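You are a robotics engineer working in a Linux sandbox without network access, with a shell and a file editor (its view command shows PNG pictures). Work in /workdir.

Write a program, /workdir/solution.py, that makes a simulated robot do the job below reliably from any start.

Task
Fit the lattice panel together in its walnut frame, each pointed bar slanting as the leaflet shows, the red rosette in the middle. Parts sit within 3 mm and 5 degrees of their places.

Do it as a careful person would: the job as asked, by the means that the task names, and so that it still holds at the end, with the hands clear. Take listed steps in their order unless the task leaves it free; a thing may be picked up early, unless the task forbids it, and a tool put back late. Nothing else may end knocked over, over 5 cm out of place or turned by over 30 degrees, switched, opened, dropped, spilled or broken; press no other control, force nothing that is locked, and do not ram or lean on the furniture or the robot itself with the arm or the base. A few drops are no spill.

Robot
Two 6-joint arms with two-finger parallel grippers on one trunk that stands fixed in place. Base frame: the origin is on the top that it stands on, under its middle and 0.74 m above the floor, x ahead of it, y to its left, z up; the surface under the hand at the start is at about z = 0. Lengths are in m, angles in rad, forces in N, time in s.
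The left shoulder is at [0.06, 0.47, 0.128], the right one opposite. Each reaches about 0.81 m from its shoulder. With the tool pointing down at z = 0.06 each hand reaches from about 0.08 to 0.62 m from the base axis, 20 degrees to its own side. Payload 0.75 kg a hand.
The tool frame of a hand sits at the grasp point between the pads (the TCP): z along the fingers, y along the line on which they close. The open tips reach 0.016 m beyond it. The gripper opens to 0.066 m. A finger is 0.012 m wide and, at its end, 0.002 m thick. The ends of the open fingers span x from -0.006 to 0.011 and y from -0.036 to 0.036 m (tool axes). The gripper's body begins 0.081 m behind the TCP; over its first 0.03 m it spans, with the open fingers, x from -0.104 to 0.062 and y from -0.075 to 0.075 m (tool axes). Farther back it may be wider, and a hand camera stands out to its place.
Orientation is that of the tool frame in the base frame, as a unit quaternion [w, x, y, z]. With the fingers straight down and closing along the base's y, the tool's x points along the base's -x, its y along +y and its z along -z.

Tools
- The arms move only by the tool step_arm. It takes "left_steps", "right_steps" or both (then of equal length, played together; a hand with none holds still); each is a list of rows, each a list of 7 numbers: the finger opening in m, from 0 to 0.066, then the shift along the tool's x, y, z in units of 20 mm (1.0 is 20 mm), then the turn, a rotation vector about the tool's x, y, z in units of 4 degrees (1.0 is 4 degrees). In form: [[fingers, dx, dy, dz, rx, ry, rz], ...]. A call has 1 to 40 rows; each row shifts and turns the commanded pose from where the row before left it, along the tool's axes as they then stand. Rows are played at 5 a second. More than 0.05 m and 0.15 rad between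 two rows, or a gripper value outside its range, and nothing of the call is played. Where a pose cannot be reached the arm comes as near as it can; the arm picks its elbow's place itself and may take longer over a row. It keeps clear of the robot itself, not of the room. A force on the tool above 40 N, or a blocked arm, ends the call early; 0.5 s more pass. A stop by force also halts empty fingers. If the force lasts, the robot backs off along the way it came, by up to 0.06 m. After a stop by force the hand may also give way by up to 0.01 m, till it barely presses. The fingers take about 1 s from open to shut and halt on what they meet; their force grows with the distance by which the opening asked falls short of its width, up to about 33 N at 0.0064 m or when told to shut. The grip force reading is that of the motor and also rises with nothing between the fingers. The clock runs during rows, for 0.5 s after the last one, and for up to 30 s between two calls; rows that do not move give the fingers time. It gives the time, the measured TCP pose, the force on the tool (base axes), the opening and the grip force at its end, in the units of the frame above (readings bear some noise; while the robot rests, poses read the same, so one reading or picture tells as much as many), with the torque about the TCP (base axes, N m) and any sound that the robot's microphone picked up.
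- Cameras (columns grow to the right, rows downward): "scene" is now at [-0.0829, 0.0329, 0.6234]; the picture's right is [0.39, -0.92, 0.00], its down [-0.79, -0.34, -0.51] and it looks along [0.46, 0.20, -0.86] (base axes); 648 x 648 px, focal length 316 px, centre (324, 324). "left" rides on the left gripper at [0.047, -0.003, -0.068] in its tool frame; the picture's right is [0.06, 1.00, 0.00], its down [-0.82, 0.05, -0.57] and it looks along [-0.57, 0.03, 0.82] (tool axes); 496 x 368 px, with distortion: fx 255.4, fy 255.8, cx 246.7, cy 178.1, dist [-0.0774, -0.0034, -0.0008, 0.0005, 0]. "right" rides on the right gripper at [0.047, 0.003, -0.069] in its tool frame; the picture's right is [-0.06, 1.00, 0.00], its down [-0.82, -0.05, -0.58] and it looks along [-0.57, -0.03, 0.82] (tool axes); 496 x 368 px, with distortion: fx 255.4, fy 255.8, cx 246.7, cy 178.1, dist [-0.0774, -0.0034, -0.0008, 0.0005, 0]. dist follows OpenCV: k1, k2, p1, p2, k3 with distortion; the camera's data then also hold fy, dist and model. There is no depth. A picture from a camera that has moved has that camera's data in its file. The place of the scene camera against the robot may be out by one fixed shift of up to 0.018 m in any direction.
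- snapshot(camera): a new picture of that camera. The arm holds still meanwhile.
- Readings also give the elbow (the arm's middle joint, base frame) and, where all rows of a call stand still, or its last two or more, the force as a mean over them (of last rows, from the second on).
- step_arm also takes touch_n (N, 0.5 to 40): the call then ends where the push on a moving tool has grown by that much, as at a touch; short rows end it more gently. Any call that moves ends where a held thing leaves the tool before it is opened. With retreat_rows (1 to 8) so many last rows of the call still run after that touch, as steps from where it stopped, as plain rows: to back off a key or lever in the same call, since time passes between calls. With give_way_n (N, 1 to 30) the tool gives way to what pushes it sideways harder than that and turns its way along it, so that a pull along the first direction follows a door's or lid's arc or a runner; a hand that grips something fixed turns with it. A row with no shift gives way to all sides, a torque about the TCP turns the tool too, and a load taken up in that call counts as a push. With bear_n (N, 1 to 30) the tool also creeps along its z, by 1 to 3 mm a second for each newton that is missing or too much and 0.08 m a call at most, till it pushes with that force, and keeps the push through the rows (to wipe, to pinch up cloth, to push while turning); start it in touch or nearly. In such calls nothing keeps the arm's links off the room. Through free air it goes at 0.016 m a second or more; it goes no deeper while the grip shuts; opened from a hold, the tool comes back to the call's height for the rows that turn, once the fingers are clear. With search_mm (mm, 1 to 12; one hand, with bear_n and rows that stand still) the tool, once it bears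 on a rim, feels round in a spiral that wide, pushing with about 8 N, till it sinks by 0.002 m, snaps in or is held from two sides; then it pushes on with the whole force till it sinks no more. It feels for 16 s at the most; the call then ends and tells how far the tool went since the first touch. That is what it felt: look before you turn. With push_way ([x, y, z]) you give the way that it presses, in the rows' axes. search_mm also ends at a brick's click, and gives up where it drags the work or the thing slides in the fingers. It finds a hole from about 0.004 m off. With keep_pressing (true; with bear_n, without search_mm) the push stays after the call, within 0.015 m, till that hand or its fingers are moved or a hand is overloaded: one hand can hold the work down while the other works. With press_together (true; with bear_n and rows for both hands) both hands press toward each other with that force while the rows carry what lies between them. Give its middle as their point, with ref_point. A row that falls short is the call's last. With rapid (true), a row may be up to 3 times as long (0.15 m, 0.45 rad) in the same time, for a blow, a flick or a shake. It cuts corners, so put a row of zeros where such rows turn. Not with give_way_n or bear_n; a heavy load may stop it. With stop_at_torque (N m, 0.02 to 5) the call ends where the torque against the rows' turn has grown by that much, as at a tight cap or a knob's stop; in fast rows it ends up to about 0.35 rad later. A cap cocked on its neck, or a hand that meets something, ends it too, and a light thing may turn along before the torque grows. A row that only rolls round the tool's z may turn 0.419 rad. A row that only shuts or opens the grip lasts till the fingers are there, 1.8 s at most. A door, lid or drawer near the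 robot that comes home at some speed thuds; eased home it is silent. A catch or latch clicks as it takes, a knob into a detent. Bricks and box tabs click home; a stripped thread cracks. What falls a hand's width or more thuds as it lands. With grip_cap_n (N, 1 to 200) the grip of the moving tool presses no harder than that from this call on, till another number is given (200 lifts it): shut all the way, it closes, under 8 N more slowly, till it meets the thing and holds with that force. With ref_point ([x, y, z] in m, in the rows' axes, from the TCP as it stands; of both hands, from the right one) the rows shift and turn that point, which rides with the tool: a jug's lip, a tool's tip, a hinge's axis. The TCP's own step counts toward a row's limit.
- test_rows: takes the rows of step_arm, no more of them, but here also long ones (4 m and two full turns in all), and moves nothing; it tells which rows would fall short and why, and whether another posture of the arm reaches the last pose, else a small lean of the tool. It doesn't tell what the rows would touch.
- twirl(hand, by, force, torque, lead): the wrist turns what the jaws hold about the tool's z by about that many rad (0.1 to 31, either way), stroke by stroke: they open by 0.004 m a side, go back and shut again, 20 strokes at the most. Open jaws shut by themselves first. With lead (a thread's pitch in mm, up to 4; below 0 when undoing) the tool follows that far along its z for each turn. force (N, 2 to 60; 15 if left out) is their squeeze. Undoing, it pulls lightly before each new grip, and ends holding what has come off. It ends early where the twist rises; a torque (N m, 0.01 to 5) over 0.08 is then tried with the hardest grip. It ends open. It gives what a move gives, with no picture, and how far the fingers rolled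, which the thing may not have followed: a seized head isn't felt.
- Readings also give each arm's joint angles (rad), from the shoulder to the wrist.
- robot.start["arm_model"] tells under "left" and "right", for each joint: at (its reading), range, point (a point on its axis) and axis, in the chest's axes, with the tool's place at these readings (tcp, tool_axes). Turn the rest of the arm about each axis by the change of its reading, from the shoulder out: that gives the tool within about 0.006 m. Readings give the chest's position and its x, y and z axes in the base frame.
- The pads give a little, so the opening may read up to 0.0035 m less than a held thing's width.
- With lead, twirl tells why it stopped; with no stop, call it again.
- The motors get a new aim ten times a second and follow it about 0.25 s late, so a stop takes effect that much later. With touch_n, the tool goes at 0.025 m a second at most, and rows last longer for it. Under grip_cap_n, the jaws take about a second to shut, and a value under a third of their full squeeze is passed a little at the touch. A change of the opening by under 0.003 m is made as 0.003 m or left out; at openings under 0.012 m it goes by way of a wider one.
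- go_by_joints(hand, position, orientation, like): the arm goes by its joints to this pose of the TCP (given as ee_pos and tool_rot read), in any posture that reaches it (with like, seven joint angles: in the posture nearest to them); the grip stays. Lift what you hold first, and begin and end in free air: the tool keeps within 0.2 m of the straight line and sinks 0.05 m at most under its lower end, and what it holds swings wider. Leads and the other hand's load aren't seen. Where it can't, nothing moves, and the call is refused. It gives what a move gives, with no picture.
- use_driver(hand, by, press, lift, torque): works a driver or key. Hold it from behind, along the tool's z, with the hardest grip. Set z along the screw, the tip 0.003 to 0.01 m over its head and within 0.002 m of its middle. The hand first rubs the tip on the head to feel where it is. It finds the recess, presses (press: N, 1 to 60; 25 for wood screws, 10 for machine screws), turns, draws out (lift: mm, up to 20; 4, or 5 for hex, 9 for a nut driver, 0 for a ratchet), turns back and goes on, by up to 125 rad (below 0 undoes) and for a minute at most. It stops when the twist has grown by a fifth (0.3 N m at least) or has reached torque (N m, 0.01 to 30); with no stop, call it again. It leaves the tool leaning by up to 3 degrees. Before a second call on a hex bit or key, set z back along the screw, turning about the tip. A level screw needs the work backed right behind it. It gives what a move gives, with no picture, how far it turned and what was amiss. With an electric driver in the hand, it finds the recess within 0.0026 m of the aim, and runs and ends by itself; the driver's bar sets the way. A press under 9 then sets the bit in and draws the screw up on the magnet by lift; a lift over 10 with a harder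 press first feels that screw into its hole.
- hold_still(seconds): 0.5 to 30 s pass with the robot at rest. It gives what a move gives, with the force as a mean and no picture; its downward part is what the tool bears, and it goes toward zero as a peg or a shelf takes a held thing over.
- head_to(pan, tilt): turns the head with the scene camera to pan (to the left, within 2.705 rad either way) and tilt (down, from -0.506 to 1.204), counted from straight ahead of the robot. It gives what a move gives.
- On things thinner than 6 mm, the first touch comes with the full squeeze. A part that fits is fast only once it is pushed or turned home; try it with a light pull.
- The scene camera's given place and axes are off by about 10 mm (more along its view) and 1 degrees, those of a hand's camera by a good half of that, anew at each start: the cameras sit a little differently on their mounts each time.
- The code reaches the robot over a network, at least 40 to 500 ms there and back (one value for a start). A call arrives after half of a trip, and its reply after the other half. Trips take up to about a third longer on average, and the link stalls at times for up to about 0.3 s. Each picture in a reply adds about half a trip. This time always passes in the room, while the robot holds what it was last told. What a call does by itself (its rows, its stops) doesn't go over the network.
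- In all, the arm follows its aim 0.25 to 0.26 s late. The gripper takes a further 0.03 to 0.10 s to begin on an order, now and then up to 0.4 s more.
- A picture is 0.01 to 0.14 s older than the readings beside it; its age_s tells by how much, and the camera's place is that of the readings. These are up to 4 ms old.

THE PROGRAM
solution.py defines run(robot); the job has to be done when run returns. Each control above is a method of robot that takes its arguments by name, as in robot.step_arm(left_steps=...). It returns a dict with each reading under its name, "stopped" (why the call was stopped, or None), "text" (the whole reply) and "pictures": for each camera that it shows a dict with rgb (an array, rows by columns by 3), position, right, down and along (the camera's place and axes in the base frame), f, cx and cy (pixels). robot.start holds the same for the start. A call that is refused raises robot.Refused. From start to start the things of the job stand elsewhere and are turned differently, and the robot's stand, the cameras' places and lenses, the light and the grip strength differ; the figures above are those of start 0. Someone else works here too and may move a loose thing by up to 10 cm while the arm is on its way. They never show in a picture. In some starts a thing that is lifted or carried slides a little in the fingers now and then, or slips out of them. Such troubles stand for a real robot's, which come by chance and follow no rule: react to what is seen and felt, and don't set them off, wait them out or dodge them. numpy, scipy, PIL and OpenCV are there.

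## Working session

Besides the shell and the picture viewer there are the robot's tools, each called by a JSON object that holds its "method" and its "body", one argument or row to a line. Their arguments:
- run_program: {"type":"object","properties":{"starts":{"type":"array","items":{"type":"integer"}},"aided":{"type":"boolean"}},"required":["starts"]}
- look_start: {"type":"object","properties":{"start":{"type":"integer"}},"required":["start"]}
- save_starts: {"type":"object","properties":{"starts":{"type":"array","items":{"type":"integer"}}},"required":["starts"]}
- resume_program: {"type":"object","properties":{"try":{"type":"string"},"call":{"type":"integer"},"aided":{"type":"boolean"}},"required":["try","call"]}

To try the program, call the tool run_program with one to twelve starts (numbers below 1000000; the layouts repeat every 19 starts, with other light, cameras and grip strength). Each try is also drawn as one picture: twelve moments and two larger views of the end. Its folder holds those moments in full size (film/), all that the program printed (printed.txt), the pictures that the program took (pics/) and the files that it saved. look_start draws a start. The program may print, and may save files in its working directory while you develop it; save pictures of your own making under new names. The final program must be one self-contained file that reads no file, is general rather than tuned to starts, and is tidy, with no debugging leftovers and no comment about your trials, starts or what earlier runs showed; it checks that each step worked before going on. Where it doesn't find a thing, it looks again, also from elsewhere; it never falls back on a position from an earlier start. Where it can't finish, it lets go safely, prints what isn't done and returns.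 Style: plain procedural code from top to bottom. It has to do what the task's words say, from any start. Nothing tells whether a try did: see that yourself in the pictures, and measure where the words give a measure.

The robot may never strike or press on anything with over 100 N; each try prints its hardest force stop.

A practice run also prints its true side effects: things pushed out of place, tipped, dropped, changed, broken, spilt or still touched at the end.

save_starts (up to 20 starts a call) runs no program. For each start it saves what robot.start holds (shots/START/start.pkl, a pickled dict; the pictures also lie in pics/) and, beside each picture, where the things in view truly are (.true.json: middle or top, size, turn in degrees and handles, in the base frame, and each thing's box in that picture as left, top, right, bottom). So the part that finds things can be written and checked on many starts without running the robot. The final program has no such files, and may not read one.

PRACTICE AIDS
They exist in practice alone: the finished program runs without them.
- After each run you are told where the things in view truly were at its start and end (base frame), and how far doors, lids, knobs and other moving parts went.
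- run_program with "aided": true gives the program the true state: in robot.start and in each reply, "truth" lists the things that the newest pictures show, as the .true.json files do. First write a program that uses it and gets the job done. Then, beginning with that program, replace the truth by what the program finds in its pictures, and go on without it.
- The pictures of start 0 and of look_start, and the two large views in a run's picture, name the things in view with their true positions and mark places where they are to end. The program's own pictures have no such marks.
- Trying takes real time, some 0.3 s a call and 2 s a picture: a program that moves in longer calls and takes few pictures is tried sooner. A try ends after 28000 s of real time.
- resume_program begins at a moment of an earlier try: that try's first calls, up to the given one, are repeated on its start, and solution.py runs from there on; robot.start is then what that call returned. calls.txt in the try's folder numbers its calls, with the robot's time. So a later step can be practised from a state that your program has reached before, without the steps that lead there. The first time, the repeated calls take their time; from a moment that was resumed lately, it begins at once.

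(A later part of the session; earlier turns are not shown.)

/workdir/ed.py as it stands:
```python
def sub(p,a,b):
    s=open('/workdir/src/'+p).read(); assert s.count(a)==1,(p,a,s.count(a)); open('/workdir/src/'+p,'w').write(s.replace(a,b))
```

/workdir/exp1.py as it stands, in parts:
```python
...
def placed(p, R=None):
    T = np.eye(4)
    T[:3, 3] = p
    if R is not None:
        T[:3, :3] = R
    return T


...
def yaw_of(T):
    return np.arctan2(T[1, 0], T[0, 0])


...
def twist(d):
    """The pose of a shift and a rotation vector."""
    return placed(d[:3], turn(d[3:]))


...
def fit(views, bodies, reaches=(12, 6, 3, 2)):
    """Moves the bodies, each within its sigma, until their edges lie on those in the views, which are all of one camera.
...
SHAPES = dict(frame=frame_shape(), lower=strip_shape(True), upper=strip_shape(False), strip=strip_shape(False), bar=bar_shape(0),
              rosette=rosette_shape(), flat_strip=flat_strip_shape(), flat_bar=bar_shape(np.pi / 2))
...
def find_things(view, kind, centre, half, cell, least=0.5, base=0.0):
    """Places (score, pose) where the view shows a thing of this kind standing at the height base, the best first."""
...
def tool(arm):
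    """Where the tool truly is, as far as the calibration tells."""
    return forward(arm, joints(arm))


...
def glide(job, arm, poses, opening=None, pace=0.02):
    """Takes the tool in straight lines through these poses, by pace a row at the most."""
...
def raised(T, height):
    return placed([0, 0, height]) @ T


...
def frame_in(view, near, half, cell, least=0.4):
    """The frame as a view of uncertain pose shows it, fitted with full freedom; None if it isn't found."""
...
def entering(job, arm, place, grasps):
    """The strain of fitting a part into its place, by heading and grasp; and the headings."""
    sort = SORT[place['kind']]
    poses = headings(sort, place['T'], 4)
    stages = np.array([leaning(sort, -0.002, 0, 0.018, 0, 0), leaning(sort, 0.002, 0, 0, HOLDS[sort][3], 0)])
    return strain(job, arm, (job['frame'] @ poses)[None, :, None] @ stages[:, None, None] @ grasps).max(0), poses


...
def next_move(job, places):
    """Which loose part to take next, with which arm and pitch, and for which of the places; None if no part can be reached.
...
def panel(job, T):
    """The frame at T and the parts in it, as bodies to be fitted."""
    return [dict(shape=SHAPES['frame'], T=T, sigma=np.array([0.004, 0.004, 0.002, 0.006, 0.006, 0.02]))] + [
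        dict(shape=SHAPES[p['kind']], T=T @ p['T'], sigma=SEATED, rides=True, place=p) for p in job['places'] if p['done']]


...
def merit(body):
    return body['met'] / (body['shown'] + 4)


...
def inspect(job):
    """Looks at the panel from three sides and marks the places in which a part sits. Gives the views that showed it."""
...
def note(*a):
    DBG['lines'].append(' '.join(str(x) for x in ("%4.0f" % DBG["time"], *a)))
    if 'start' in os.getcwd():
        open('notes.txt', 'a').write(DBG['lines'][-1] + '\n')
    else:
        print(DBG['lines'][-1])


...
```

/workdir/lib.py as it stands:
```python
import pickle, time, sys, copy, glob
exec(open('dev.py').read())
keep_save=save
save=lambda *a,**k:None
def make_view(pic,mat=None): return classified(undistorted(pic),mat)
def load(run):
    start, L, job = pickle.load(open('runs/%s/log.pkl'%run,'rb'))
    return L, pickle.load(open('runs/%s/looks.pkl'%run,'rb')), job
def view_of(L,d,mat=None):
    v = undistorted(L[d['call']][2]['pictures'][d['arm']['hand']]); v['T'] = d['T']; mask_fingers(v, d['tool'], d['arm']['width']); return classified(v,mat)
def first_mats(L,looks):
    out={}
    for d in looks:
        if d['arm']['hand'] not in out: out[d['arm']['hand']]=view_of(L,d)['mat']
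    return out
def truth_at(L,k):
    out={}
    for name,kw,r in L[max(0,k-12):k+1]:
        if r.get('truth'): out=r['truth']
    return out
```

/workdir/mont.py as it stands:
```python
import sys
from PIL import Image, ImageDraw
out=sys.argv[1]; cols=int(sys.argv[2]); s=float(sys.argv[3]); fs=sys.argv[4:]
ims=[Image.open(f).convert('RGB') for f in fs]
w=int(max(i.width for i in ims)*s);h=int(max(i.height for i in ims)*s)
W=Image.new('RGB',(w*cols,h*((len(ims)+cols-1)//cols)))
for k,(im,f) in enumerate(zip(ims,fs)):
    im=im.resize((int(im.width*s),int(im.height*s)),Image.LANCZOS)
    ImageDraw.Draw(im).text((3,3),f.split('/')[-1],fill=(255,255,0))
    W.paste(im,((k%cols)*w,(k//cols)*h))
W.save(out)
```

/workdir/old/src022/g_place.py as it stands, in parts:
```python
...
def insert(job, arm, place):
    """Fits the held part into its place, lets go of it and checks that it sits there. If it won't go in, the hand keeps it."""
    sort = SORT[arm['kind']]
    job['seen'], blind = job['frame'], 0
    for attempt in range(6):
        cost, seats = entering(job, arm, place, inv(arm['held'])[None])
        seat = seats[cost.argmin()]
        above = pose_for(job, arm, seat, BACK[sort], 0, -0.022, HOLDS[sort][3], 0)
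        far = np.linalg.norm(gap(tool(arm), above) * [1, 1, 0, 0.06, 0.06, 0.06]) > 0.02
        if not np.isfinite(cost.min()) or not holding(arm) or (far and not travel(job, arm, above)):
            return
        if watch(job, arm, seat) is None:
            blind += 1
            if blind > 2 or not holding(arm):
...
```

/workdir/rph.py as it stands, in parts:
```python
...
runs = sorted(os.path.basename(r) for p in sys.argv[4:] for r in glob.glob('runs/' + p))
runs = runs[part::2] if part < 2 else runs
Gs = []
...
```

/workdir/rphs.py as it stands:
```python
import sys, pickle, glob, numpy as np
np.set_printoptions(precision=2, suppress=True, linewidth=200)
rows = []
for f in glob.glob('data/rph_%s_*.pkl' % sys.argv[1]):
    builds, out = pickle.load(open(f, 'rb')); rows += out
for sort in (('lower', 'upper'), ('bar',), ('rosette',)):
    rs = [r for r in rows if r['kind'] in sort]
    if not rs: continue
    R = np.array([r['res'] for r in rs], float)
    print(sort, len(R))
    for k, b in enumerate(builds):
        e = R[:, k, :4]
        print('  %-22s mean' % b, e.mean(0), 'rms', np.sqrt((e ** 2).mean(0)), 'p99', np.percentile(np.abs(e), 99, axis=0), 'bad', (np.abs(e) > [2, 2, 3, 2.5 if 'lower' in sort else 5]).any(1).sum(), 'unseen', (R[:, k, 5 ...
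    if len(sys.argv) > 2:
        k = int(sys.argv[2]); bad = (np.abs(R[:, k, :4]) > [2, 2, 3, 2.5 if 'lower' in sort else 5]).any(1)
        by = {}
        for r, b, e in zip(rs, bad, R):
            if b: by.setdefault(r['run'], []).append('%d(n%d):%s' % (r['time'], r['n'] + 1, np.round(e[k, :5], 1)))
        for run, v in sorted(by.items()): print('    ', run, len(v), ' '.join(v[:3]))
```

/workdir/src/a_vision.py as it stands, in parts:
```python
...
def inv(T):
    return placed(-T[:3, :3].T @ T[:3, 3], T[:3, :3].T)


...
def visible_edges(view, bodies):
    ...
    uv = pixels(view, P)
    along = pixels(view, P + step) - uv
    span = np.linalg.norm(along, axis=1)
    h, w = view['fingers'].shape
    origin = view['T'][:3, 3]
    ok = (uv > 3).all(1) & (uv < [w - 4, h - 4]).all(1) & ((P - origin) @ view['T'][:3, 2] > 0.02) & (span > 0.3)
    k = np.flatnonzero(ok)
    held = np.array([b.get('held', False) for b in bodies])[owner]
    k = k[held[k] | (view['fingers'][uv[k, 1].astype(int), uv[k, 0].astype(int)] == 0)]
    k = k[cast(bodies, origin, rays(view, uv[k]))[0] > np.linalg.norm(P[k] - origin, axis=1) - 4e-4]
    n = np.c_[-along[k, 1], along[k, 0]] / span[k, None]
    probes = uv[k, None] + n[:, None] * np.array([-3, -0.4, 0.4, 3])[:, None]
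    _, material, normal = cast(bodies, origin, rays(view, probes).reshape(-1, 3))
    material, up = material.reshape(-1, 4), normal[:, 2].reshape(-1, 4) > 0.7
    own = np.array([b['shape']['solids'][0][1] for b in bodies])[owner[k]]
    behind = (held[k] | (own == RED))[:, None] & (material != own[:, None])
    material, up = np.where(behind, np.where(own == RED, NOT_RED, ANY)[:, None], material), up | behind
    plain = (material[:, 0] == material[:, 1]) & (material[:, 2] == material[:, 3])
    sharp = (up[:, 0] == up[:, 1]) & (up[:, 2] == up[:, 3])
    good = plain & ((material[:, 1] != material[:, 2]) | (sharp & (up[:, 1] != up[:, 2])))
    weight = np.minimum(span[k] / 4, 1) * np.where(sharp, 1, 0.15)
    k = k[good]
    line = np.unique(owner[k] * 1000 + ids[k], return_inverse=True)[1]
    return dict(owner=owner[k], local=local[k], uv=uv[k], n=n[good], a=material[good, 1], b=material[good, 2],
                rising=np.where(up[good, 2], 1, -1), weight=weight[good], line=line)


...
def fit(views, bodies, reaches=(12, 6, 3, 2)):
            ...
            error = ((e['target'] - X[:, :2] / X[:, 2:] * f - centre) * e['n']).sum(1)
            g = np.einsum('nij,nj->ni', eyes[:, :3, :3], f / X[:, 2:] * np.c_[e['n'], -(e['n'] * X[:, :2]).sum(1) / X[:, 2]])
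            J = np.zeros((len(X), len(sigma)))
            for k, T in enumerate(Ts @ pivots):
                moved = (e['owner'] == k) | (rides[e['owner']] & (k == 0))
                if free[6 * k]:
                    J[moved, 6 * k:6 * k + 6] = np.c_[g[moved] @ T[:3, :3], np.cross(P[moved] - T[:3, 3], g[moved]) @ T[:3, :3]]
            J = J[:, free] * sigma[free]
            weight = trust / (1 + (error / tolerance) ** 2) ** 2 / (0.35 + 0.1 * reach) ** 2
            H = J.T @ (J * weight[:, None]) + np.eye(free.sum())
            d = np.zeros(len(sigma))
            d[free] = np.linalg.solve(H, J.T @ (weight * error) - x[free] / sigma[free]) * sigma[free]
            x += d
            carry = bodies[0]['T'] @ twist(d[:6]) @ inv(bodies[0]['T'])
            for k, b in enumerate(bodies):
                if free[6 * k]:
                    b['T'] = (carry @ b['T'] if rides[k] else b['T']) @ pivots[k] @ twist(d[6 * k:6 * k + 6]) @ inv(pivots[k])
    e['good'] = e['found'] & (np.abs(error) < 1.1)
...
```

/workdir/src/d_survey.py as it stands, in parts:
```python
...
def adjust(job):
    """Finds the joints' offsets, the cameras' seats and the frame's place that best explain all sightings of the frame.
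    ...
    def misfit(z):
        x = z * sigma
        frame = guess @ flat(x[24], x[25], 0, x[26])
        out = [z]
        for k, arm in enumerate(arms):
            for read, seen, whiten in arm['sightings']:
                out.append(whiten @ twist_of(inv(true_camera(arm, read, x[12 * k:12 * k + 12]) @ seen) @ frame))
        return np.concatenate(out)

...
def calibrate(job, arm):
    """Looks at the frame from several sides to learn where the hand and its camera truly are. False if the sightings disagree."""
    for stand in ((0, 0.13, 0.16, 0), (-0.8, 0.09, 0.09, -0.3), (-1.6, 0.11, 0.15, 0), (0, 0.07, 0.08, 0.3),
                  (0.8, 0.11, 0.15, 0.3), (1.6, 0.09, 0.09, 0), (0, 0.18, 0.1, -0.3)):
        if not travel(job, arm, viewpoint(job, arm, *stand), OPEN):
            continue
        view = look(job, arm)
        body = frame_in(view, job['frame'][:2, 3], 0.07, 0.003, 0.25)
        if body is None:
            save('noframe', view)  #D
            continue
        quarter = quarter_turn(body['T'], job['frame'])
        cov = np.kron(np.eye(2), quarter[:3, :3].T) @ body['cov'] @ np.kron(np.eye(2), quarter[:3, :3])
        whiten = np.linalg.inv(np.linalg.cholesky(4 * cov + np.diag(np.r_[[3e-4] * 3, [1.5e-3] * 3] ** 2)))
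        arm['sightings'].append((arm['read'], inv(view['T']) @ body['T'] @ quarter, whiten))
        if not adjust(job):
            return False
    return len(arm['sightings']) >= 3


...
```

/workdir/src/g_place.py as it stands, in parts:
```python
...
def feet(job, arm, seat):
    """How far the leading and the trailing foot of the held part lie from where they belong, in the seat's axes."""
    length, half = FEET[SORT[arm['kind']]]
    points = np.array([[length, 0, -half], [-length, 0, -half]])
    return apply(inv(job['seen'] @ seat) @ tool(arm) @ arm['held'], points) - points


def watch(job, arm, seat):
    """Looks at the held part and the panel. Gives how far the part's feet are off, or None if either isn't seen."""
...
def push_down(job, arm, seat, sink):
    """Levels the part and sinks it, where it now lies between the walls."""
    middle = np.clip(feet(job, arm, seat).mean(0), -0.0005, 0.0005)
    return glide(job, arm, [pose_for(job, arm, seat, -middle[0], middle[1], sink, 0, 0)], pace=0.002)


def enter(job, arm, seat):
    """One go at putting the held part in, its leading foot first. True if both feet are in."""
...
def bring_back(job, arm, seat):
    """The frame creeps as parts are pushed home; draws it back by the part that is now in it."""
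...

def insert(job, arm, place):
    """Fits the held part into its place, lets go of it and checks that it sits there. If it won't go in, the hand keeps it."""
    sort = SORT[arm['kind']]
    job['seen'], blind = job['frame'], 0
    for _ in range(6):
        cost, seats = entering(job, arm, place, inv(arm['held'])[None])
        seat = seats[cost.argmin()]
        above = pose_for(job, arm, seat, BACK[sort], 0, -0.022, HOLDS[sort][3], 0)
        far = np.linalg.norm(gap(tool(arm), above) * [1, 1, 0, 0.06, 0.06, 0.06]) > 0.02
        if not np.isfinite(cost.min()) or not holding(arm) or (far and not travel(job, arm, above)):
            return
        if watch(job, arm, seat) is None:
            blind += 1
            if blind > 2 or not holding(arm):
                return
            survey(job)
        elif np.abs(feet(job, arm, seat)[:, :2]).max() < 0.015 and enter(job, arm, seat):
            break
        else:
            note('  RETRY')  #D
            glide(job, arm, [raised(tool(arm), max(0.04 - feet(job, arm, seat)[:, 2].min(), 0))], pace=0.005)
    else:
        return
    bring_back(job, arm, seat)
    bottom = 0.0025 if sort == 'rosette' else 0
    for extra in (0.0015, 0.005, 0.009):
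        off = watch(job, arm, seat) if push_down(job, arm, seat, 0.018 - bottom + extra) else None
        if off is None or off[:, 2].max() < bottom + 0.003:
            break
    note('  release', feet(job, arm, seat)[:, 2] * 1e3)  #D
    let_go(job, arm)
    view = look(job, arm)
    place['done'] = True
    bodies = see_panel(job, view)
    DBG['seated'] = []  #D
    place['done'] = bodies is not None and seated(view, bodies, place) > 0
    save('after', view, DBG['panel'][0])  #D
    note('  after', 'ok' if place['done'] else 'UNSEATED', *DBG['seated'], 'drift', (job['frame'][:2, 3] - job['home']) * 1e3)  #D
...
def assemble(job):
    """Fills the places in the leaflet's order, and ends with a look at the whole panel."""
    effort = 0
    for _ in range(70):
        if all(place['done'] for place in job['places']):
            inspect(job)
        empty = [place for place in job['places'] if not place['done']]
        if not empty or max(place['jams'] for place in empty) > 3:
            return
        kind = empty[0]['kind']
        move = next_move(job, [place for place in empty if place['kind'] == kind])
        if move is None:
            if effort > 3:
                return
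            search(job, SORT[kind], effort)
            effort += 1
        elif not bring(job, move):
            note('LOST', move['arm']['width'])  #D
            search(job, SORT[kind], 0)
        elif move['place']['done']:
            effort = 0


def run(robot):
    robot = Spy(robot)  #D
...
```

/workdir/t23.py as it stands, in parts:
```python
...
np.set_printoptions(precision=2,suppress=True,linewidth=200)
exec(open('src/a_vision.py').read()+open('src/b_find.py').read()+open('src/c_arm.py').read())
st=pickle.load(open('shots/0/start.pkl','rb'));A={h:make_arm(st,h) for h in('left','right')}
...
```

```bash
cat /tmp/bash_jobs.1000/4128a01635b3/stdout | cut -c1-260
```

```text
Traceback (most recent call last):
  File "/workdir/rph.py", line 15, in <module>
    L = pickle.load(open('runs/%s/log.pkl' % run, 'rb'))[1]; looks = pickle.load(open('runs/%s/looks.pkl' % run, 'rb'))
                    ~~~~^^^^^^^^^^^^^^^^^^^^^^^^^^^^^^^
FileNotFoundError: [Errno 2] No such file or directory: 'runs/021_start209/log.pkl'
('lower', 'upper') 504
  exp1.py:               mean [-0.32 -0.01  0.03  0.17] rms [0.63 0.47 0.84 0.54] p99 [1.69 1.12 2.66 1.79] bad 7 unseen 0 sup 0.96
  exp1.py:o              mean [-0.31 -0.01  0.07  0.16] rms [0.62 0.47 0.86 0.54] p99 [1.66 1.15 2.72 1.84] bad 9 unseen 0 sup 0.96
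  exp1.py:os             mean [-0.31 -0.01  0.07  0.17] rms [0.62 0.47 0.86 0.55] p99 [1.66 1.15 3.1  1.84] bad 10 unseen 0 sup 0.96
     022_start308 1 247(n38):[-0.4  0.1  2.3  2.7  1. ]
     022_start401 2 186(n17):[-2.2 -0.7 -1.1  0.1  1. ] 188(n18):[-2.1 -0.5 -0.5 -0.   1. ]
     022_start403 3 237(n29):[-0.6  1.   3.2  2.5  0.9] 295(n41):[-2.6  0.1 -2.2  0.8  0.9] 311(n45):[-1.2 -0.8 -3.3 -0.5  0.9]
     023_start412 4 217(n31):[-0.4  0.1  4.5  4.3  0.9] 220(n32):[-0.8 -0.3  4.2  2.2  0.9] 222(n33):[-1.2 -0.3  4.4  2.4  0.9]
('bar',) 919
  exp1.py:               mean [ 0.06  0.05  0.15 -0.14] rms [0.87 0.52 0.64 0.8 ] p99 [2.33 1.2  1.88 2.36] bad 23 unseen 0 sup 0.90
  exp1.py:o              mean [ 0.06  0.05  0.14 -0.09] rms [0.86 0.52 0.67 0.86] p99 [2.27 1.19 1.95 2.72] bad 24 unseen 0 sup 0.90
  exp1.py:os             mean [ 0.09  0.05  0.15 -0.08] rms [0.88 0.52 0.67 0.86] p99 [2.32 1.19 1.95 2.57] bad 27 unseen 0 sup 0.90
     021_start323 4 501(n103):[ 2.  -0.6  1.5 -1.   1. ] 607(n131):[-2.4  0.4 -0.5  0.7  0.9] 608(n132):[-2.3 -0.4 -0.9  0.9  0.9]
     022_start208 2 1118(n181):[ 2.1  0.   1.1 -0.5  0.9] 1121(n182):[ 2.2  0.8  1.7 -0.6  0.8]
     022_start210 1 798(n134):[-2.9  0.6 -0.5  1.2  0.8]
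     022_start308 1 555(n116):[ 2.2  0.1  1.2 -0.9  0.9]
     022_start314 4 348(n69):[2.7 0.5 0.4 1.7 0.9] 649(n150):[ 2.1  0.4 -0.7  1.3  0.8] 652(n151):[ 2.6  0.5 -0.6 -0.5  0.8]
     022_start403 1 836(n150):[ 2.1 -0.1  1.5 -1.3  0.9]
     023_start334 1 386(n83):[ 2.3 -0.   1.6 -1.7  0.9]
     023_start404 1 546(n134):[-2.   0.4 -0.5  0.8  0.8]
     023_start408 5 474(n83):[2.1 0.3 0.8 1.1 0.9] 500(n90):[-2.2 -0.1 -2.2  3.9  0.9] 502(n91):[-2.5  0.  -2.7  3.6  0.9]
     023_start410 7 371(n76):[-2.2 -0.   0.1 -0.4  0.9] 427(n93):[ 2.1 -0.4  0.3  1.3  0.9] 524(n122):[ 2.  -0.6  0.6 -0.7  0.9]
('rosette',) 92
  exp1.py:               mean [ 0.55  0.08 -0.57  0.04] rms [0.77 0.46 0.65 2.13] p99 [1.59 0.99 1.25 5.55] bad 3 unseen 0 sup 0.86
  exp1.py:o              mean [ 0.58  0.08 -0.56  0.16] rms [0.8  0.46 0.64 2.21] p99 [1.59 0.99 1.21 5.56] bad 2 unseen 0 sup 0.87
  exp1.py:os             mean [ 0.58  0.08 -0.56  0.16] rms [0.8  0.46 0.64 2.21] p99 [1.59 0.99 1.21 5.56] bad 2 unseen 0 sup 0.86
     021_start210 1 413(n62):[ 0.6  0.2 -0.5  5.7  0.9]
     022_start210 1 474(n66):[ 1.7  0.  -0.8 -5.5  0.8]
```

```bash
cd /workdir; export OMP_NUM_THREADS=1 OPENBLAS_NUM_THREADS=1; sed -i "s#^runs = runs\[part#runs = [r if os.path.exists('runs/%s/log.pkl' % r) else None for r in runs]\nruns = runs[part#; s#^for run in runs:#for run in filter(None, runs):#" rph.py; python3 rphs.py b 0 | head -9 | cut -c1-220; cat rph0.out rph1.out | tail -3; ls data/rph*; (timeout 3000 python3 rph.py b 1 exp1.py:,exp1.py:o,exp1.py:os '021_*' '022_*' '023_*' > rph1.out 2>&1 &) ; sleep 1
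```

```text
('lower', 'upper') 504
  exp1.py:               mean [-0.32 -0.01  0.03  0.17] rms [0.63 0.47 0.84 0.54] p99 [1.69 1.12 2.66 1.79] bad 7 unseen 0 sup 0.96
  exp1.py:o              mean [-0.31 -0.01  0.07  0.16] rms [0.62 0.47 0.86 0.54] p99 [1.66 1.15 2.72 1.84] bad 9 unseen 0 sup 0.96
  exp1.py:os             mean [-0.31 -0.01  0.07  0.17] rms [0.62 0.47 0.86 0.55] p99 [1.66 1.15 3.1  1.84] bad 10 unseen 0 sup 0.96
     022_start401 2 186(n17):[-2.2 -0.7 -1.1  0.1  1. ] 188(n18):[-2.1 -0.5 -0.5 -0.   1. ]
     022_start403 2 295(n41):[-2.6  0.1 -2.3  0.9  0.9] 311(n45):[-1.4 -0.9 -3.4 -0.3  1. ]
     023_start412 3 217(n31):[-0.5  0.1  4.6  4.5  0.9] 220(n32):[-0.8 -0.3  3.9  2.1  0.9] 222(n33):[-1.2 -0.3  4.1  2.4  0.9]
('bar',) 919
  exp1.py:               mean [ 0.06  0.05  0.15 -0.14] rms [0.87 0.52 0.64 0.8 ] p99 [2.33 1.2  1.88 2.36] bad 23 unseen 0 sup 0.90
    L = pickle.load(open('runs/%s/log.pkl' % run, 'rb'))[1]; looks = pickle.load(open('runs/%s/looks.pkl' % run, 'rb'))
                    ~~~~^^^^^^^^^^^^^^^^^^^^^^^^^^^^^^^
FileNotFoundError: [Errno 2] No such file or directory: 'runs/021_start209/log.pkl'
data/rph_b_1.pkl
```

```bash
cd /workdir; export OMP_NUM_THREADS=1 OPENBLAS_NUM_THREADS=1; cat > t51.py <<'E'
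exec(open('lib.py').read())
import os
def one(v,T,reaches):
    body = dict(shape=SHAPES['frame'], T=T, sigma=np.r_[0.02, 0.02, 0.012, 0.04, 0.04, 0.06])
    span = v['f'] * 0.012 / np.linalg.norm(v['T'][:3, 3] - T[:3, 3])
    fit([v], [body], [max(2, round(span * k)) for k in reaches]); return body
S=[]
for r in sorted(glob.glob('runs/02[123]_*')):
    if not os.path.exists(r+'/log.pkl'): continue
    L,looks,job=load(r[5:]); mats=first_mats(L,looks)
    for d in [d for d in looks if d['caller']=='calibrate'][:16]:
        v=view_of(L,d,mats[d['arm']['hand']]); F=d['job']['frame']
        found=find_things(v,'frame',F[:2,3],0.07,0.003,0.25)
        if not found: print(r,d['time'],'none'); continue
        b=one(v,found[0][1],(1.5, 1, 0.5, 0.25, 0, 0)); S.append((b['support'],b['met']))
        if b['support']<0.85:
            again=one(v,b['T'],(2.5,1.5, 1, 0.5, 0.25, 0, 0))
            sh=[one(v,found[0][1]@placed([x,y,0]),(1.5, 1, 0.5, 0.25, 0, 0))['support'] for x,y in ((0.012,0),(-0.012,0),(0,0.012),(0,-0.012))]
            print(r,d['time'],d['arm']['hand'],'%.2f %.0f again %.2f'%(b['support'],b['met'],again['support']),np.round(np.array(sh)*100),flush=True)
print(len(S),np.percentile(S,[0,1,5,50],axis=0)*[100,1])
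E
python3 t51.py
```

```text
runs/022_start103 19.1 none
runs/022_start103 22.8 none
runs/022_start210 25.3 left 0.28 44 again 0.65 [ 33. 100.  91.  51.]
runs/022_start210 28.7 none
runs/023_start334 49.8 none
runs/023_start334 52.7 right 0.77 94 again 0.93 [93. 93. 81. 93.]
runs/023_start406 50.0 right 0.63 81 again 0.95 [63. 63. 61. 95.]
484 [[ 27.9  44.2]
 [ 90.4 101.3]
 [ 92.9 109.7]
 [ 98.3 134.7]]
```

```bash
cd /workdir; export OMP_NUM_THREADS=1 OPENBLAS_NUM_THREADS=1; pkill -f rph.py; (timeout 3000 python3 rph.py b 0 exp1.py:,exp1.py:o,exp1.py:os '021_*' '022_*' '023_*' > rph0.out 2>&1 &) ; ls runs/023_start334/*noframe* runs/022_start103/*noframe*; head -24 runs/023_start334/notes.txt | cut -c1-150; python3 mont.py v/nf.png 3 0.5 runs/023_start334/*noframe* runs/022_start103/*noframe* runs/023_start412/d030* runs/023_start412/d031* runs/023_start412/d033*
```

```text
runs/022_start103/d001_noframe.jpg
runs/022_start103/d002_noframe.jpg
runs/023_start334/d001_noframe.jpg
  18 adjust [1, 0] worst 1.3 0.1
  22 adjust [2, 0] worst 1.5 0.4
  25 adjust [3, 0] worst 1.5 0.7
  30 adjust [4, 0] worst 1.5 0.6
  34 adjust [5, 0] worst 1.5 0.5
  36 adjust [6, 0] worst 1.5 0.6
  42 adjust [7, 0] worst 1.5 0.6
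  53 adjust [7, 1] worst 1.5 0.6
  55 adjust [7, 2] worst 1.5 0.6
  58 adjust [7, 3] worst 1.9 0.6
  61 adjust [7, 4] worst 2.1 0.7
  64 adjust [7, 5] worst 2.1 0.9
  67 adjust [7, 6] worst 2.1 0.8
  78 shifts [array([ 0.1,  0. , -0.1, -0. ,  0. , -0. ]), array([-0. , -0. ,  0.1,  0. ,  0. , -0. ]), array([ 0. ,  0.1, -0.2, -0. , -0. , -0. ])]
  78 slants [ 3.4  3.4 -3.3 -3.3 -0.3 -3.3 -3.1  3.4  3.3]
  78 stock ['strip', 'strip', 'strip', 'strip', 'bar', 'bar', 'bar', 'bar', 'bar', 'bar', 'bar', 'bar', 'rosette']
  78 move strip [362.5 417.5   9. ] -> [32.  0.] left pitch 0 cost 0.5 direct 0.5
  90 locate strip [-0.3 -0.7 -0.3  0.6 -0.3  1.2] support 0.93 met 46
  90 notch 0.00 0.80 [180]
  90 move strip [308.5 468.5   9. ] -> [-32.   0.] left pitch 0 cost 0.0 direct 0.0
  92 locate strip [-1.9 -0.6 -0.1  0.9 -0.1 -0. ] support 0.99 met 50
  92 notch 0.00 0.80 [180]
  92 move strip [293.5 345.5   9. ] -> [-32.   0.] left pitch 0 cost 0.0 direct 0.0
  96 locate strip [-0.8 -0.4 -0.1  0.6 -0.3  0.9] support 0.90 met 45
```

View /workdir/v/nf.png

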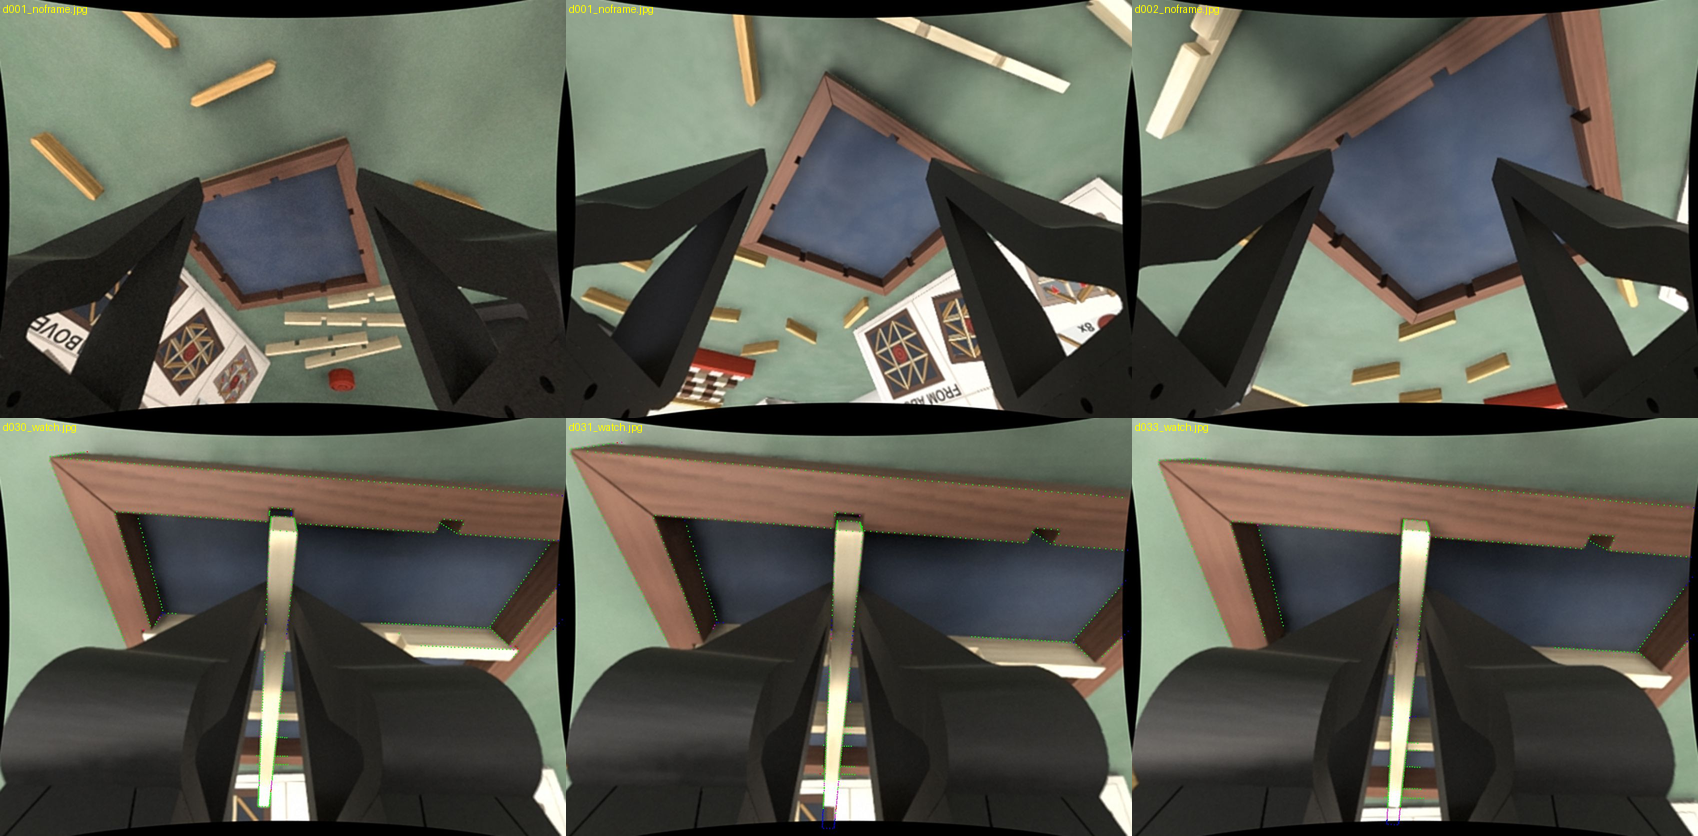

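```bash
cd /workdir; export OMP_NUM_THREADS=1 OPENBLAS_NUM_THREADS=1; cat > t52.py <<'E'
exec(open('lib.py').read())
import os
def frame_in2(view, near, half):
    best = None
    for _, T in find_things(view, 'frame', near, half, 0.003, 0.05)[:1]:
        span = view['f'] * 0.012 / np.linalg.norm(view['T'][:3, 3] - T[:3, 3])
        for x, y in ((0, 0), (0.015, 0), (-0.015, 0), (0, 0.015), (0, -0.015)):
            body = dict(shape=SHAPES['frame'], T=T @ placed([x, y, 0]), sigma=np.r_[0.02, 0.02, 0.012, 0.04, 0.04, 0.06])
            for widest in (1.5, 2.5):
                fit([view], [body], [max(2, round(span * k)) for k in (widest, 1.5, 1, 0.5, 0.25, 0, 0)])
                if best is None or merit(body) > merit(best):
                    best = dict(body)
                if best['support'] > 0.85 and best['met'] > 30:
                    return best
    return best
rng=np.random.default_rng(0); R=[]
for r in sorted(glob.glob('runs/02[23]_*')):
    if not os.path.exists(r+'/log.pkl'): continue
    L,looks,job=load(r[5:]); mats=first_mats(L,looks)
    ds=[d for d in looks if d['caller']=='calibrate']
    for d in [d for d in ds if not d['arm']['errors'][3:6].any() or np.abs(d['arm']['errors']).max()<1e-3][:4]+[ds[3],ds[12]]:
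        v=view_of(L,d,mats[d['arm']['hand']]); F=d['job']['frame']
        first=np.abs(d['arm']['errors']).max()<1e-3
        if not first:
            w=rng.normal(size=3); w*=np.radians(7)/np.linalg.norm(w)
            v['T']=v['T']@placed([0,0,-0.12])@twist(np.r_[rng.normal(size=3)*0.006,w])@placed([0,0,0.12])
        t=time.time()
        a=frame_in(v,F[:2,3],0.07,0.003,0.25); b=frame_in2(v,F[:2,3],0.09)
        sa,sb=(x['support'] if x else 0 for x in (a,b)); R.append((first,sa,sb))
        if min(sa,sb)<0.85: print(r,d['time'],first,'%.2f %.2f'%(sa,sb),'%.1fs'%(time.time()-t),flush=True)
R=np.array(R,float)
for f in (1,0): print(f,(R[:,0]==f).sum(),(R[R[:,0]==f,1:]>0.85).sum(0))
E
python3 t52.py
```

```text
runs/022_start103 19.1 True 0.00 0.98 0.4s
runs/022_start103 22.8 True 0.00 0.98 0.4s
runs/022_start103 30.9 False 0.00 1.00 0.6s
runs/022_start209 29.1 False 0.00 0.99 0.4s
runs/022_start209 62.0 False 0.00 0.96 0.7s
runs/022_start211 33.0 False 0.00 0.98 0.4s
runs/022_start211 74.0 False 0.00 0.99 0.4s
runs/022_start308 69.6 False 0.00 0.94 0.4s
runs/022_start312 32.3 False 0.00 0.99 0.4s
runs/022_start314 29.9 False 0.00 0.93 0.4s
runs/022_start401 74.2 False 0.00 1.00 0.4s
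runs/022_start402 23.9 False 0.00 0.98 0.4s
runs/022_start403 76.4 False 0.00 0.95 0.6s
runs/023_start334 49.8 True 0.00 0.97 0.4s
runs/023_start334 52.7 True 0.77 0.93 0.5s
runs/023_start334 30.2 False 0.53 0.97 0.6s
runs/023_start337 29.4 False 0.00 0.98 0.4s
runs/023_start404 29.2 False 0.00 0.99 0.4s
runs/023_start405 64.0 False 0.00 0.95 0.4s
runs/023_start406 50.0 True 0.63 0.95 0.6s
runs/023_start406 102.2 True 0.63 0.95 0.6s
runs/023_start406 82.5 False 0.00 0.98 1.0s
runs/023_start409 33.8 False 0.00 0.95 0.4s
runs/023_start411 28.3 False 0.00 0.97 0.8s
runs/023_start412 31.6 False 0.00 0.99 0.9s
1 57 [51 57]
0 47 [28 47]
```

```bash
cd /workdir; export OMP_NUM_THREADS=1 OPENBLAS_NUM_THREADS=1; sed -n '/^def frame_in/,/^def frame_on/p;/^def get_bearings/,/^def read_leaf/p' src/d_survey.py; cat > t53.py <<'E'
exec(open('t52.py').read().split('rng=')[0])
R=[]
for r in sorted(glob.glob('runs/02[123]_*')):
    if not os.path.exists(r+'/log.pkl'): continue
    L,looks,job=load(r[5:])
    ps=[x[2]['pictures']['scene'] for x in L if x[0]=='snapshot' and x[1]['camera']=='scene'][:3]
    F=looks[0]['job']['frame']; out=[]
    for p in ps:
        v=make_view(p); a=frame_in(v,F[:2,3],0.06,0.003); b=frame_in2(v,F[:2,3],0.09)
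        out.append('%.2f/%.2f/%3.0f d%.1f'%(a['support'] if a else 0,b['support'],b['met'],np.linalg.norm(a['T'][:3,3]-b['T'][:3,3])*1e3 if a else -1))
    print(r,*out,sep='  ')
E
python3 t53.py
```

```text
def frame_in(view, near, half, cell, least=0.4):
    """The frame as a view of uncertain pose shows it, fitted with full freedom; None if it isn't found."""
    for _, T in find_things(view, 'frame', near, half, cell, least)[:1]:
        body = dict(shape=SHAPES['frame'], T=T, sigma=np.r_[0.02, 0.02, 0.012, 0.04, 0.04, 0.06])
        span = view['f'] * 0.012 / np.linalg.norm(view['T'][:3, 3] - T[:3, 3])
        fit([view], [body], [max(2, round(span * k)) for k in (1.5, 1, 0.5, 0.25, 0, 0)])
        if body['support'] > 0.45 and body['met'] > 30:
            return body
    return None


def frame_on_table(views):
def get_bearings(job):
    """Finds the frame and calibrates both hands and the scene camera on it. The scene views taken last, or None."""
    views = scene_views(job)
    for _ in range(5):
        job.update(easels=find_easels(views), frame=frame_on_table(views))
        for arm in job['arms'].values():
            arm.update(sightings=[], errors=np.zeros(12))
        if job['frame'] is None:
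            job['frame'] = frame_on_table(hand_views(job))
        agreed = job['frame'] is not None and all(calibrate(job, arm) for arm in job['arms'].values())
        before, views = views, scene_views(job)
        if not agreed:
            continue
        seen = [[frame_in(view, job['frame'][:2, 3], 0.06, 0.003) for view in pair] for pair in zip(before, views)]
        shifts = [gap(a['T'] @ quarter_turn(a['T'], b['T']), b['T']) if b else np.ones(6) for a, b in seen if a]
        note('shifts', [mm(d) for d in shifts])  #D
        if min((np.hypot(d[0], d[1]) + 0.1 * abs(d[5]) for d in shifts), default=0) < 0.004:
            for k, (view, (_, body)) in enumerate(zip(views, seen)):
                if body is not None:
                    job['fixes'][k] = job['frame'] @ inv(body['T'] @ quarter_turn(body['T'], job['frame']))
                    view['T'] = job['fixes'][k] @ view['T']
            job.update(easels=find_easels(views), seen=job['frame'], home=job['frame'][:2, 3])
            return views
    return None


def read_leaflet(job, views):
runs/021_start206  0.91/0.91/ 70 d0.0  0.87/0.87/ 65 d0.0  0.94/0.94/ 70 d0.0
runs/021_start208  0.96/0.96/ 78 d0.0  0.96/0.96/ 73 d0.0  0.95/0.95/ 92 d0.0
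runs/021_start210  0.96/0.96/ 90 d0.0  0.98/0.98/ 88 d0.0  0.99/0.99/113 d0.0
runs/021_start212  0.96/0.96/ 91 d0.0  0.96/0.96/ 86 d0.0  0.96/0.96/103 d0.0
runs/021_start213  0.95/0.95/ 78 d0.0  0.94/0.94/ 70 d0.0  0.97/0.97/ 75 d0.0
runs/021_start308  0.95/0.95/101 d0.0  0.95/0.95/ 90 d0.0  0.98/0.98/110 d0.0
runs/021_start314  0.90/0.90/ 68 d0.0  0.88/0.88/ 63 d0.0  0.90/0.90/ 85 d0.0
runs/021_start323  0.96/0.96/ 91 d0.0  0.96/0.96/ 85 d0.0  0.98/0.98/108 d0.0
runs/021_start329  0.96/0.96/103 d0.0  0.97/0.97/ 91 d0.0  0.98/0.98/110 d0.0
runs/021_start335  0.92/0.92/ 80 d0.0  0.91/0.91/ 74 d0.0  0.96/0.96/100 d0.0
runs/022_start103  0.96/0.96/ 92 d0.0  0.96/0.96/ 88 d0.0  0.96/0.96/107 d0.0
runs/022_start208  0.96/0.96/ 78 d0.0  0.96/0.96/ 73 d0.0  0.96/0.96/ 92 d0.0
runs/022_start209  0.96/0.96/ 85 d0.0  0.97/0.97/ 78 d0.0  0.98/0.98/102 d0.0
runs/022_start210  0.96/0.96/ 90 d0.0  0.98/0.98/ 89 d0.0  0.99/0.99/113 d0.0
runs/022_start211  0.97/0.97/ 78 d0.0  0.94/0.94/ 74 d0.0  0.94/0.94/ 86 d0.0
runs/022_start308  0.95/0.95/101 d0.0  0.96/0.96/ 90 d0.0  0.98/0.98/110 d0.0
runs/022_start312  0.93/0.93/ 62 d0.0  0.91/0.91/ 72 d0.0  0.96/0.96/ 83 d0.0
runs/022_start314  0.89/0.89/ 68 d0.0  0.89/0.89/ 63 d0.0  0.90/0.90/ 85 d0.0
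runs/022_start400  0.96/0.96/ 81 d0.0  0.98/0.98/ 79 d0.0  0.00/0.99/104 d-1.0
runs/022_start401  0.97/0.97/ 84 d0.0  0.95/0.95/ 79 d0.0  0.95/0.95/ 93 d0.0
runs/022_start402  0.96/0.96/ 91 d0.0  0.97/0.97/ 87 d0.0  0.96/0.96/105 d0.0
runs/022_start403  0.95/0.95/ 89 d0.0  0.95/0.95/ 78 d0.0  0.97/0.97/ 92 d0.0
runs/023_start322  0.96/0.96/ 77 d0.0  0.93/0.93/ 68 d0.0  0.95/0.95/ 90 d0.0
runs/023_start334  0.97/0.97/ 94 d0.0  0.98/0.98/ 99 d0.0  0.99/0.99/114 d0.0
runs/023_start337  0.97/0.97/ 89 d0.0  0.98/0.98/ 90 d0.0  0.97/0.97/ 93 d0.0
runs/023_start404  0.93/0.93/ 72 d0.0  0.93/0.93/ 83 d0.0  0.96/0.96/ 79 d0.0
runs/023_start405  0.96/0.96/ 89 d0.0  0.96/0.96/100 d0.0  0.98/0.98/110 d0.0
runs/023_start406  0.96/0.96/102 d0.0  0.97/0.97/ 89 d0.0  0.98/0.98/102 d0.0
runs/023_start407  0.97/0.97/ 95 d0.0  0.96/0.96/ 90 d0.0  0.98/0.98/112 d0.0
runs/023_start408  0.98/0.98/ 86 d0.0  0.92/0.92/ 82 d0.0  0.96/0.96/ 73 d0.0
runs/023_start409  0.89/0.89/ 72 d0.0  0.90/0.90/ 68 d0.0  0.90/0.90/ 76 d0.0
runs/023_start410  0.97/0.97/ 91 d0.0  0.97/0.97/ 85 d0.0  0.98/0.98/109 d0.0
runs/023_start411  0.93/0.93/ 85 d0.0  0.92/0.92/ 78 d0.0  0.98/0.98/105 d0.0
runs/023_start412  0.96/0.96/ 75 d0.0  0.95/0.95/ 70 d0.0  0.96/0.96/ 90 d0.0
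```

```bash
cd /workdir; grep -n "def visible_edges" -A36 src/a_vision.py | sed -n '14,38p'; python3 - <<'E'
from ed import sub
sub('a_vision.py',"""    k = k[held[k] | (view['fingers'][uv[k, 1].astype(int), uv[k, 0].astype(int)] == 0)]
""","""    at_finger = np.zeros(len(uv), bool)
    at_finger[k] = view['fingers'][uv[k, 1].astype(int), uv[k, 0].astype(int)]
    k = k[held[k] | ~at_finger[k]]
""")
sub('a_vision.py',"""    weight = np.minimum(span[k] / 4, 1) * np.where(sharp, 1, 0.15)
""","""    weight = np.minimum(span[k] / 4, 1) * np.where(sharp, 1, 0.15)
    to_finger = at_finger[k] * (1 * behind[:, 2] - behind[:, 1])
""")
sub('a_vision.py',"weight=weight[good], line=line)","weight=weight[good], line=line, to_finger=to_finger[good])")
sub('a_vision.py',"""            weight = trust / (1 + (error / tolerance) ** 2) ** 2 / (0.35 + 0.1 * reach) ** 2
""","""            # a finger may cover a held part's edge, so the border between them can only push that edge outward
            covered = e['hidden'] & (error * e['to_finger'] < 0)
            weight = trust * ~covered / (1 + (error / tolerance) ** 2) ** 2 / (0.35 + 0.1 * reach) ** 2
""")
s=open('src/d_survey.py').read()
a=s.index('def frame_in'); b=s.index('def frame_on_table')
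s=s[:a]+'''def frame_in(view, near):
    """The frame as a view of uncertain pose shows it, fitted with full freedom; None if it isn't found."""
    fits = []
    for _, T in find_things(view, 'frame', near, 0.11, 0.003, 0.05)[:1]:
        span = view['f'] * 0.012 / np.linalg.norm(view['T'][:3, 3] - T[:3, 3])
        for x, y in ((0, 0), (0.015, 0), (-0.015, 0), (0, 0.015), (0, -0.015)):
            body = dict(shape=SHAPES['frame'], T=T @ placed([x, y, 0]), sigma=np.r_[0.02, 0.02, 0.012, 0.04, 0.04, 0.06])
            for widest in (1.5, 2.5):
                fit([view], [body], [max(2, round(span * k)) for k in (widest, 1.5, 1, 0.5, 0.25, 0, 0)])
                if body['support'] > 0.7 and body['met'] > 30:
                    fits.append(dict(body))
            if any(body['support'] > 0.85 for body in fits):
                break
    return max(fits, key=lambda body: body['support'], default=None)


'''+s[b:]
open('src/d_survey.py','w').write(s)
sub('d_survey.py',"frame_in(view, job['frame'][:2, 3], 0.07, 0.003, 0.25)","frame_in(view, job['frame'][:2, 3])")
sub('d_survey.py',"frame_in(view, job['frame'][:2, 3], 0.06, 0.003)","frame_in(view, job['frame'][:2, 3])")
sub('d_survey.py',"""        arm['sightings'].append((arm['read'], inv(view['T']) @ body['T'] @ quarter, whiten))
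        if not adjust(job):
            return False
    return len(arm['sightings']) >= 3
""","""        arm['sightings'].append((body['support'], arm['read'], inv(view['T']) @ body['T'] @ quarter, whiten))
        arm['sightings'].sort(key=lambda sighting: -sighting[0])
        while arm['sightings'] and not adjust(job):
            arm['sightings'].pop()
    return len(arm['sightings']) >= 4
""")
sub('d_survey.py',"for read, seen, whiten in arm['sightings']","for _, read, seen, whiten in arm['sightings']")
sub('d_survey.py','''    """Looks at the frame from several sides to learn where the hand and its camera truly are. False if the sightings disagree."""
''','''    """Looks at the frame from several sides to learn where the hand and its camera truly are.
    Where sightings disagree, the least clear ones are left out. False if too few remain."""
''')
sub('g_place.py','''def insert(job, arm, place):''','''def press_home(job, arm, seat):
    """Pushes a part that is in at both ends down to the floor, harder if need be. False if it is seen to stay high."""
    bring_back(job, arm, seat)
    bottom = 0.0025 if arm['kind'] == 'rosette' else 0
    for extra in (0.0015, 0.005, 0.009):
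        off = watch(job, arm, seat) if push_down(job, arm, seat, 0.018 - bottom + extra) else None
        high = 0 if off is None else off[:, 2].max() - bottom
        if not 0.003 < high < 0.0065:
            break
    return high < 0.0065


def insert(job, arm, place):''')
sub('g_place.py','''    for _ in range(6):
        cost, seats = entering(job, arm, place, inv(arm['held'])[None])''','''    for attempt in range(6):
        cost, seats = entering(job, arm, place, inv(arm['held'])[None])''')
sub('g_place.py','''        elif np.abs(feet(job, arm, seat)[:, :2]).max() < 0.015 and enter(job, arm, seat):
            break
        else:
            note('  RETRY')  #D
            glide(job, arm, [raised(tool(arm), max(0.04 - feet(job, arm, seat)[:, 2].min(), 0))], pace=0.005)
    else:
        return
    bring_back(job, arm, seat)
    bottom = 0.0025 if sort == 'rosette' else 0
    for extra in (0.0015, 0.005, 0.009):
        off = watch(job, arm, seat) if push_down(job, arm, seat, 0.018 - bottom + extra) else None
        if off is None or off[:, 2].max() < bottom + 0.003:
            break
''','''            continue
        entered = np.abs(feet(job, arm, seat)[:, :2]).max() < 0.015 and enter(job, arm, seat)
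        if entered and (press_home(job, arm, seat) or attempt > 2):
            break
        note('  RETRY')  #D
        glide(job, arm, [raised(tool(arm), max(0.04 - feet(job, arm, seat)[:, 2].min(), 0))], pace=0.005)
    else:
        return
''')
sub('g_place.py','''    """Fills the places in the leaflet's order, and ends with a look at the whole panel."""
    effort = 0
    for _ in range(70):
        if all(place['done'] for place in job['places']):
            inspect(job)
''','''    """Fills the places in the leaflet's order, with a look at the whole panel after each kind of part."""
    effort = 0
    for _ in range(70):
''')
sub('g_place.py','''        move = next_move(job, [place for place in empty if place['kind'] == kind])
''','''        places = [place for place in empty if place['kind'] == kind]
        move = next_move(job, places)
''')
sub('g_place.py','''        elif move['place']['done']:
            effort = 0
''','''        elif move['place']['done']:
            effort = 0
            if len(places) == 1:
                inspect(job)
''')
E
cat rph0.out; ls data/rph*
```

```text
294-    ok = (uv > 3).all(1) & (uv < [w - 4, h - 4]).all(1) & ((P - origin) @ view['T'][:3, 2] > 0.02) & (span > 0.3)
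295-    k = np.flatnonzero(ok)
296-    held = np.array([b.get('held', False) for b in bodies])[owner]
297-    k = k[held[k] | (view['fingers'][uv[k, 1].astype(int), uv[k, 0].astype(int)] == 0)]
298-    k = k[cast(bodies, origin, rays(view, uv[k]))[0] > np.linalg.norm(P[k] - origin, axis=1) - 4e-4]
299-    n = np.c_[-along[k, 1], along[k, 0]] / span[k, None]
300-    probes = uv[k, None] + n[:, None] * np.array([-3, -0.4, 0.4, 3])[:, None]
301-    _, material, normal = cast(bodies, origin, rays(view, probes).reshape(-1, 3))
302-    material, up = material.reshape(-1, 4), normal[:, 2].reshape(-1, 4) > 0.7
303-    own = np.array([b['shape']['solids'][0][1] for b in bodies])[owner[k]]
304-    behind = (held[k] | (own == RED))[:, None] & (material != own[:, None])
305-    material, up = np.where(behind, np.where(own == RED, NOT_RED, ANY)[:, None], material), up | behind
306-    plain = (material[:, 0] == material[:, 1]) & (material[:, 2] == material[:, 3])
307-    sharp = (up[:, 0] == up[:, 1]) & (up[:, 2] == up[:, 3])
308-    good = plain & ((material[:, 1] != material[:, 2]) | (sharp & (up[:, 1] != up[:, 2])))
309-    weight = np.minimum(span[k] / 4, 1) * np.where(sharp, 1, 0.15)
310-    k = k[good]
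311-    line = np.unique(owner[k] * 1000 + ids[k], return_inverse=True)[1]
312-    return dict(owner=owner[k], local=local[k], uv=uv[k], n=n[good], a=material[good, 1], b=material[good, 2],
313-                rising=np.where(up[good, 2], 1, -1), weight=weight[good], line=line)
314-
315-
316-def find_edges(view, e, reach):
317-    """For each expected edge point, the offset in pixels to the real edge, whether there is one, and whether a finger hides it."""
data/rph_b_1.pkl
```

```bash
cd /workdir; R=runs/023_start407; python3 mont.py v/m407b.png 3 0.5 $R/d214* $R/d215* $R/d216* $R/d217* $R/d218* $R/d219*; cat > t54.py <<'E'
exec(open('lib.py').read())
L,looks,job=load('023_start407')
for d in looks:
    if 1284<d['time']<1305:
        t=L[d['call']][2].get('truth') or []
        print(d['time'],d['caller'],d['tool'][:3,3]*1e3,np.degrees(yaw_of(d['tool'])),[(x['name'][:14],x['centre'],x['yaw'],x['tilt']) for x in t if 'frame' in x['name']])
for n,kw,r in L:
    if n=='step_arm' and 1284<r['time']<1305: print(r['time'],r['left_ee_pos'],r['left_wrist_force'],len(kw.get('left_steps',[])))
E
python3 t54.py
```

```text
1284.8 locate [406.2  87.6  76.1] 1.2426912248785371 [('walnut lattice', [0.344, 0.059, 0.011], -87.0, 0)]
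1292.0 fetch [409.1  87.6  65.3] 1.355849595853723 [('walnut lattice', [0.345, 0.06, 0.014], -87.0, 1)]
1300.1 watch [277.   82.3  69.7] -178.97259964877256 [('walnut lattice', [0.355, 0.149, 0.011], 71.0, 0)]
1284.8 [0.4055, 0.0999, 0.077] [-5.8, 7.9, -1.9] 3
1288.5 [0.41, 0.0989, 0.0466] [1.0, -1.5, 2.5] 5
1290.3 [0.4098, 0.0992, 0.0457] [-1.3, 1.0, 2.3] 1
1292.0 [0.4089, 0.1, 0.0664] [0.1, 0.3, -8.6] 4
1300.1 [0.2799, 0.0947, 0.0708] [0.4, -2.3, 3.5] 29
```

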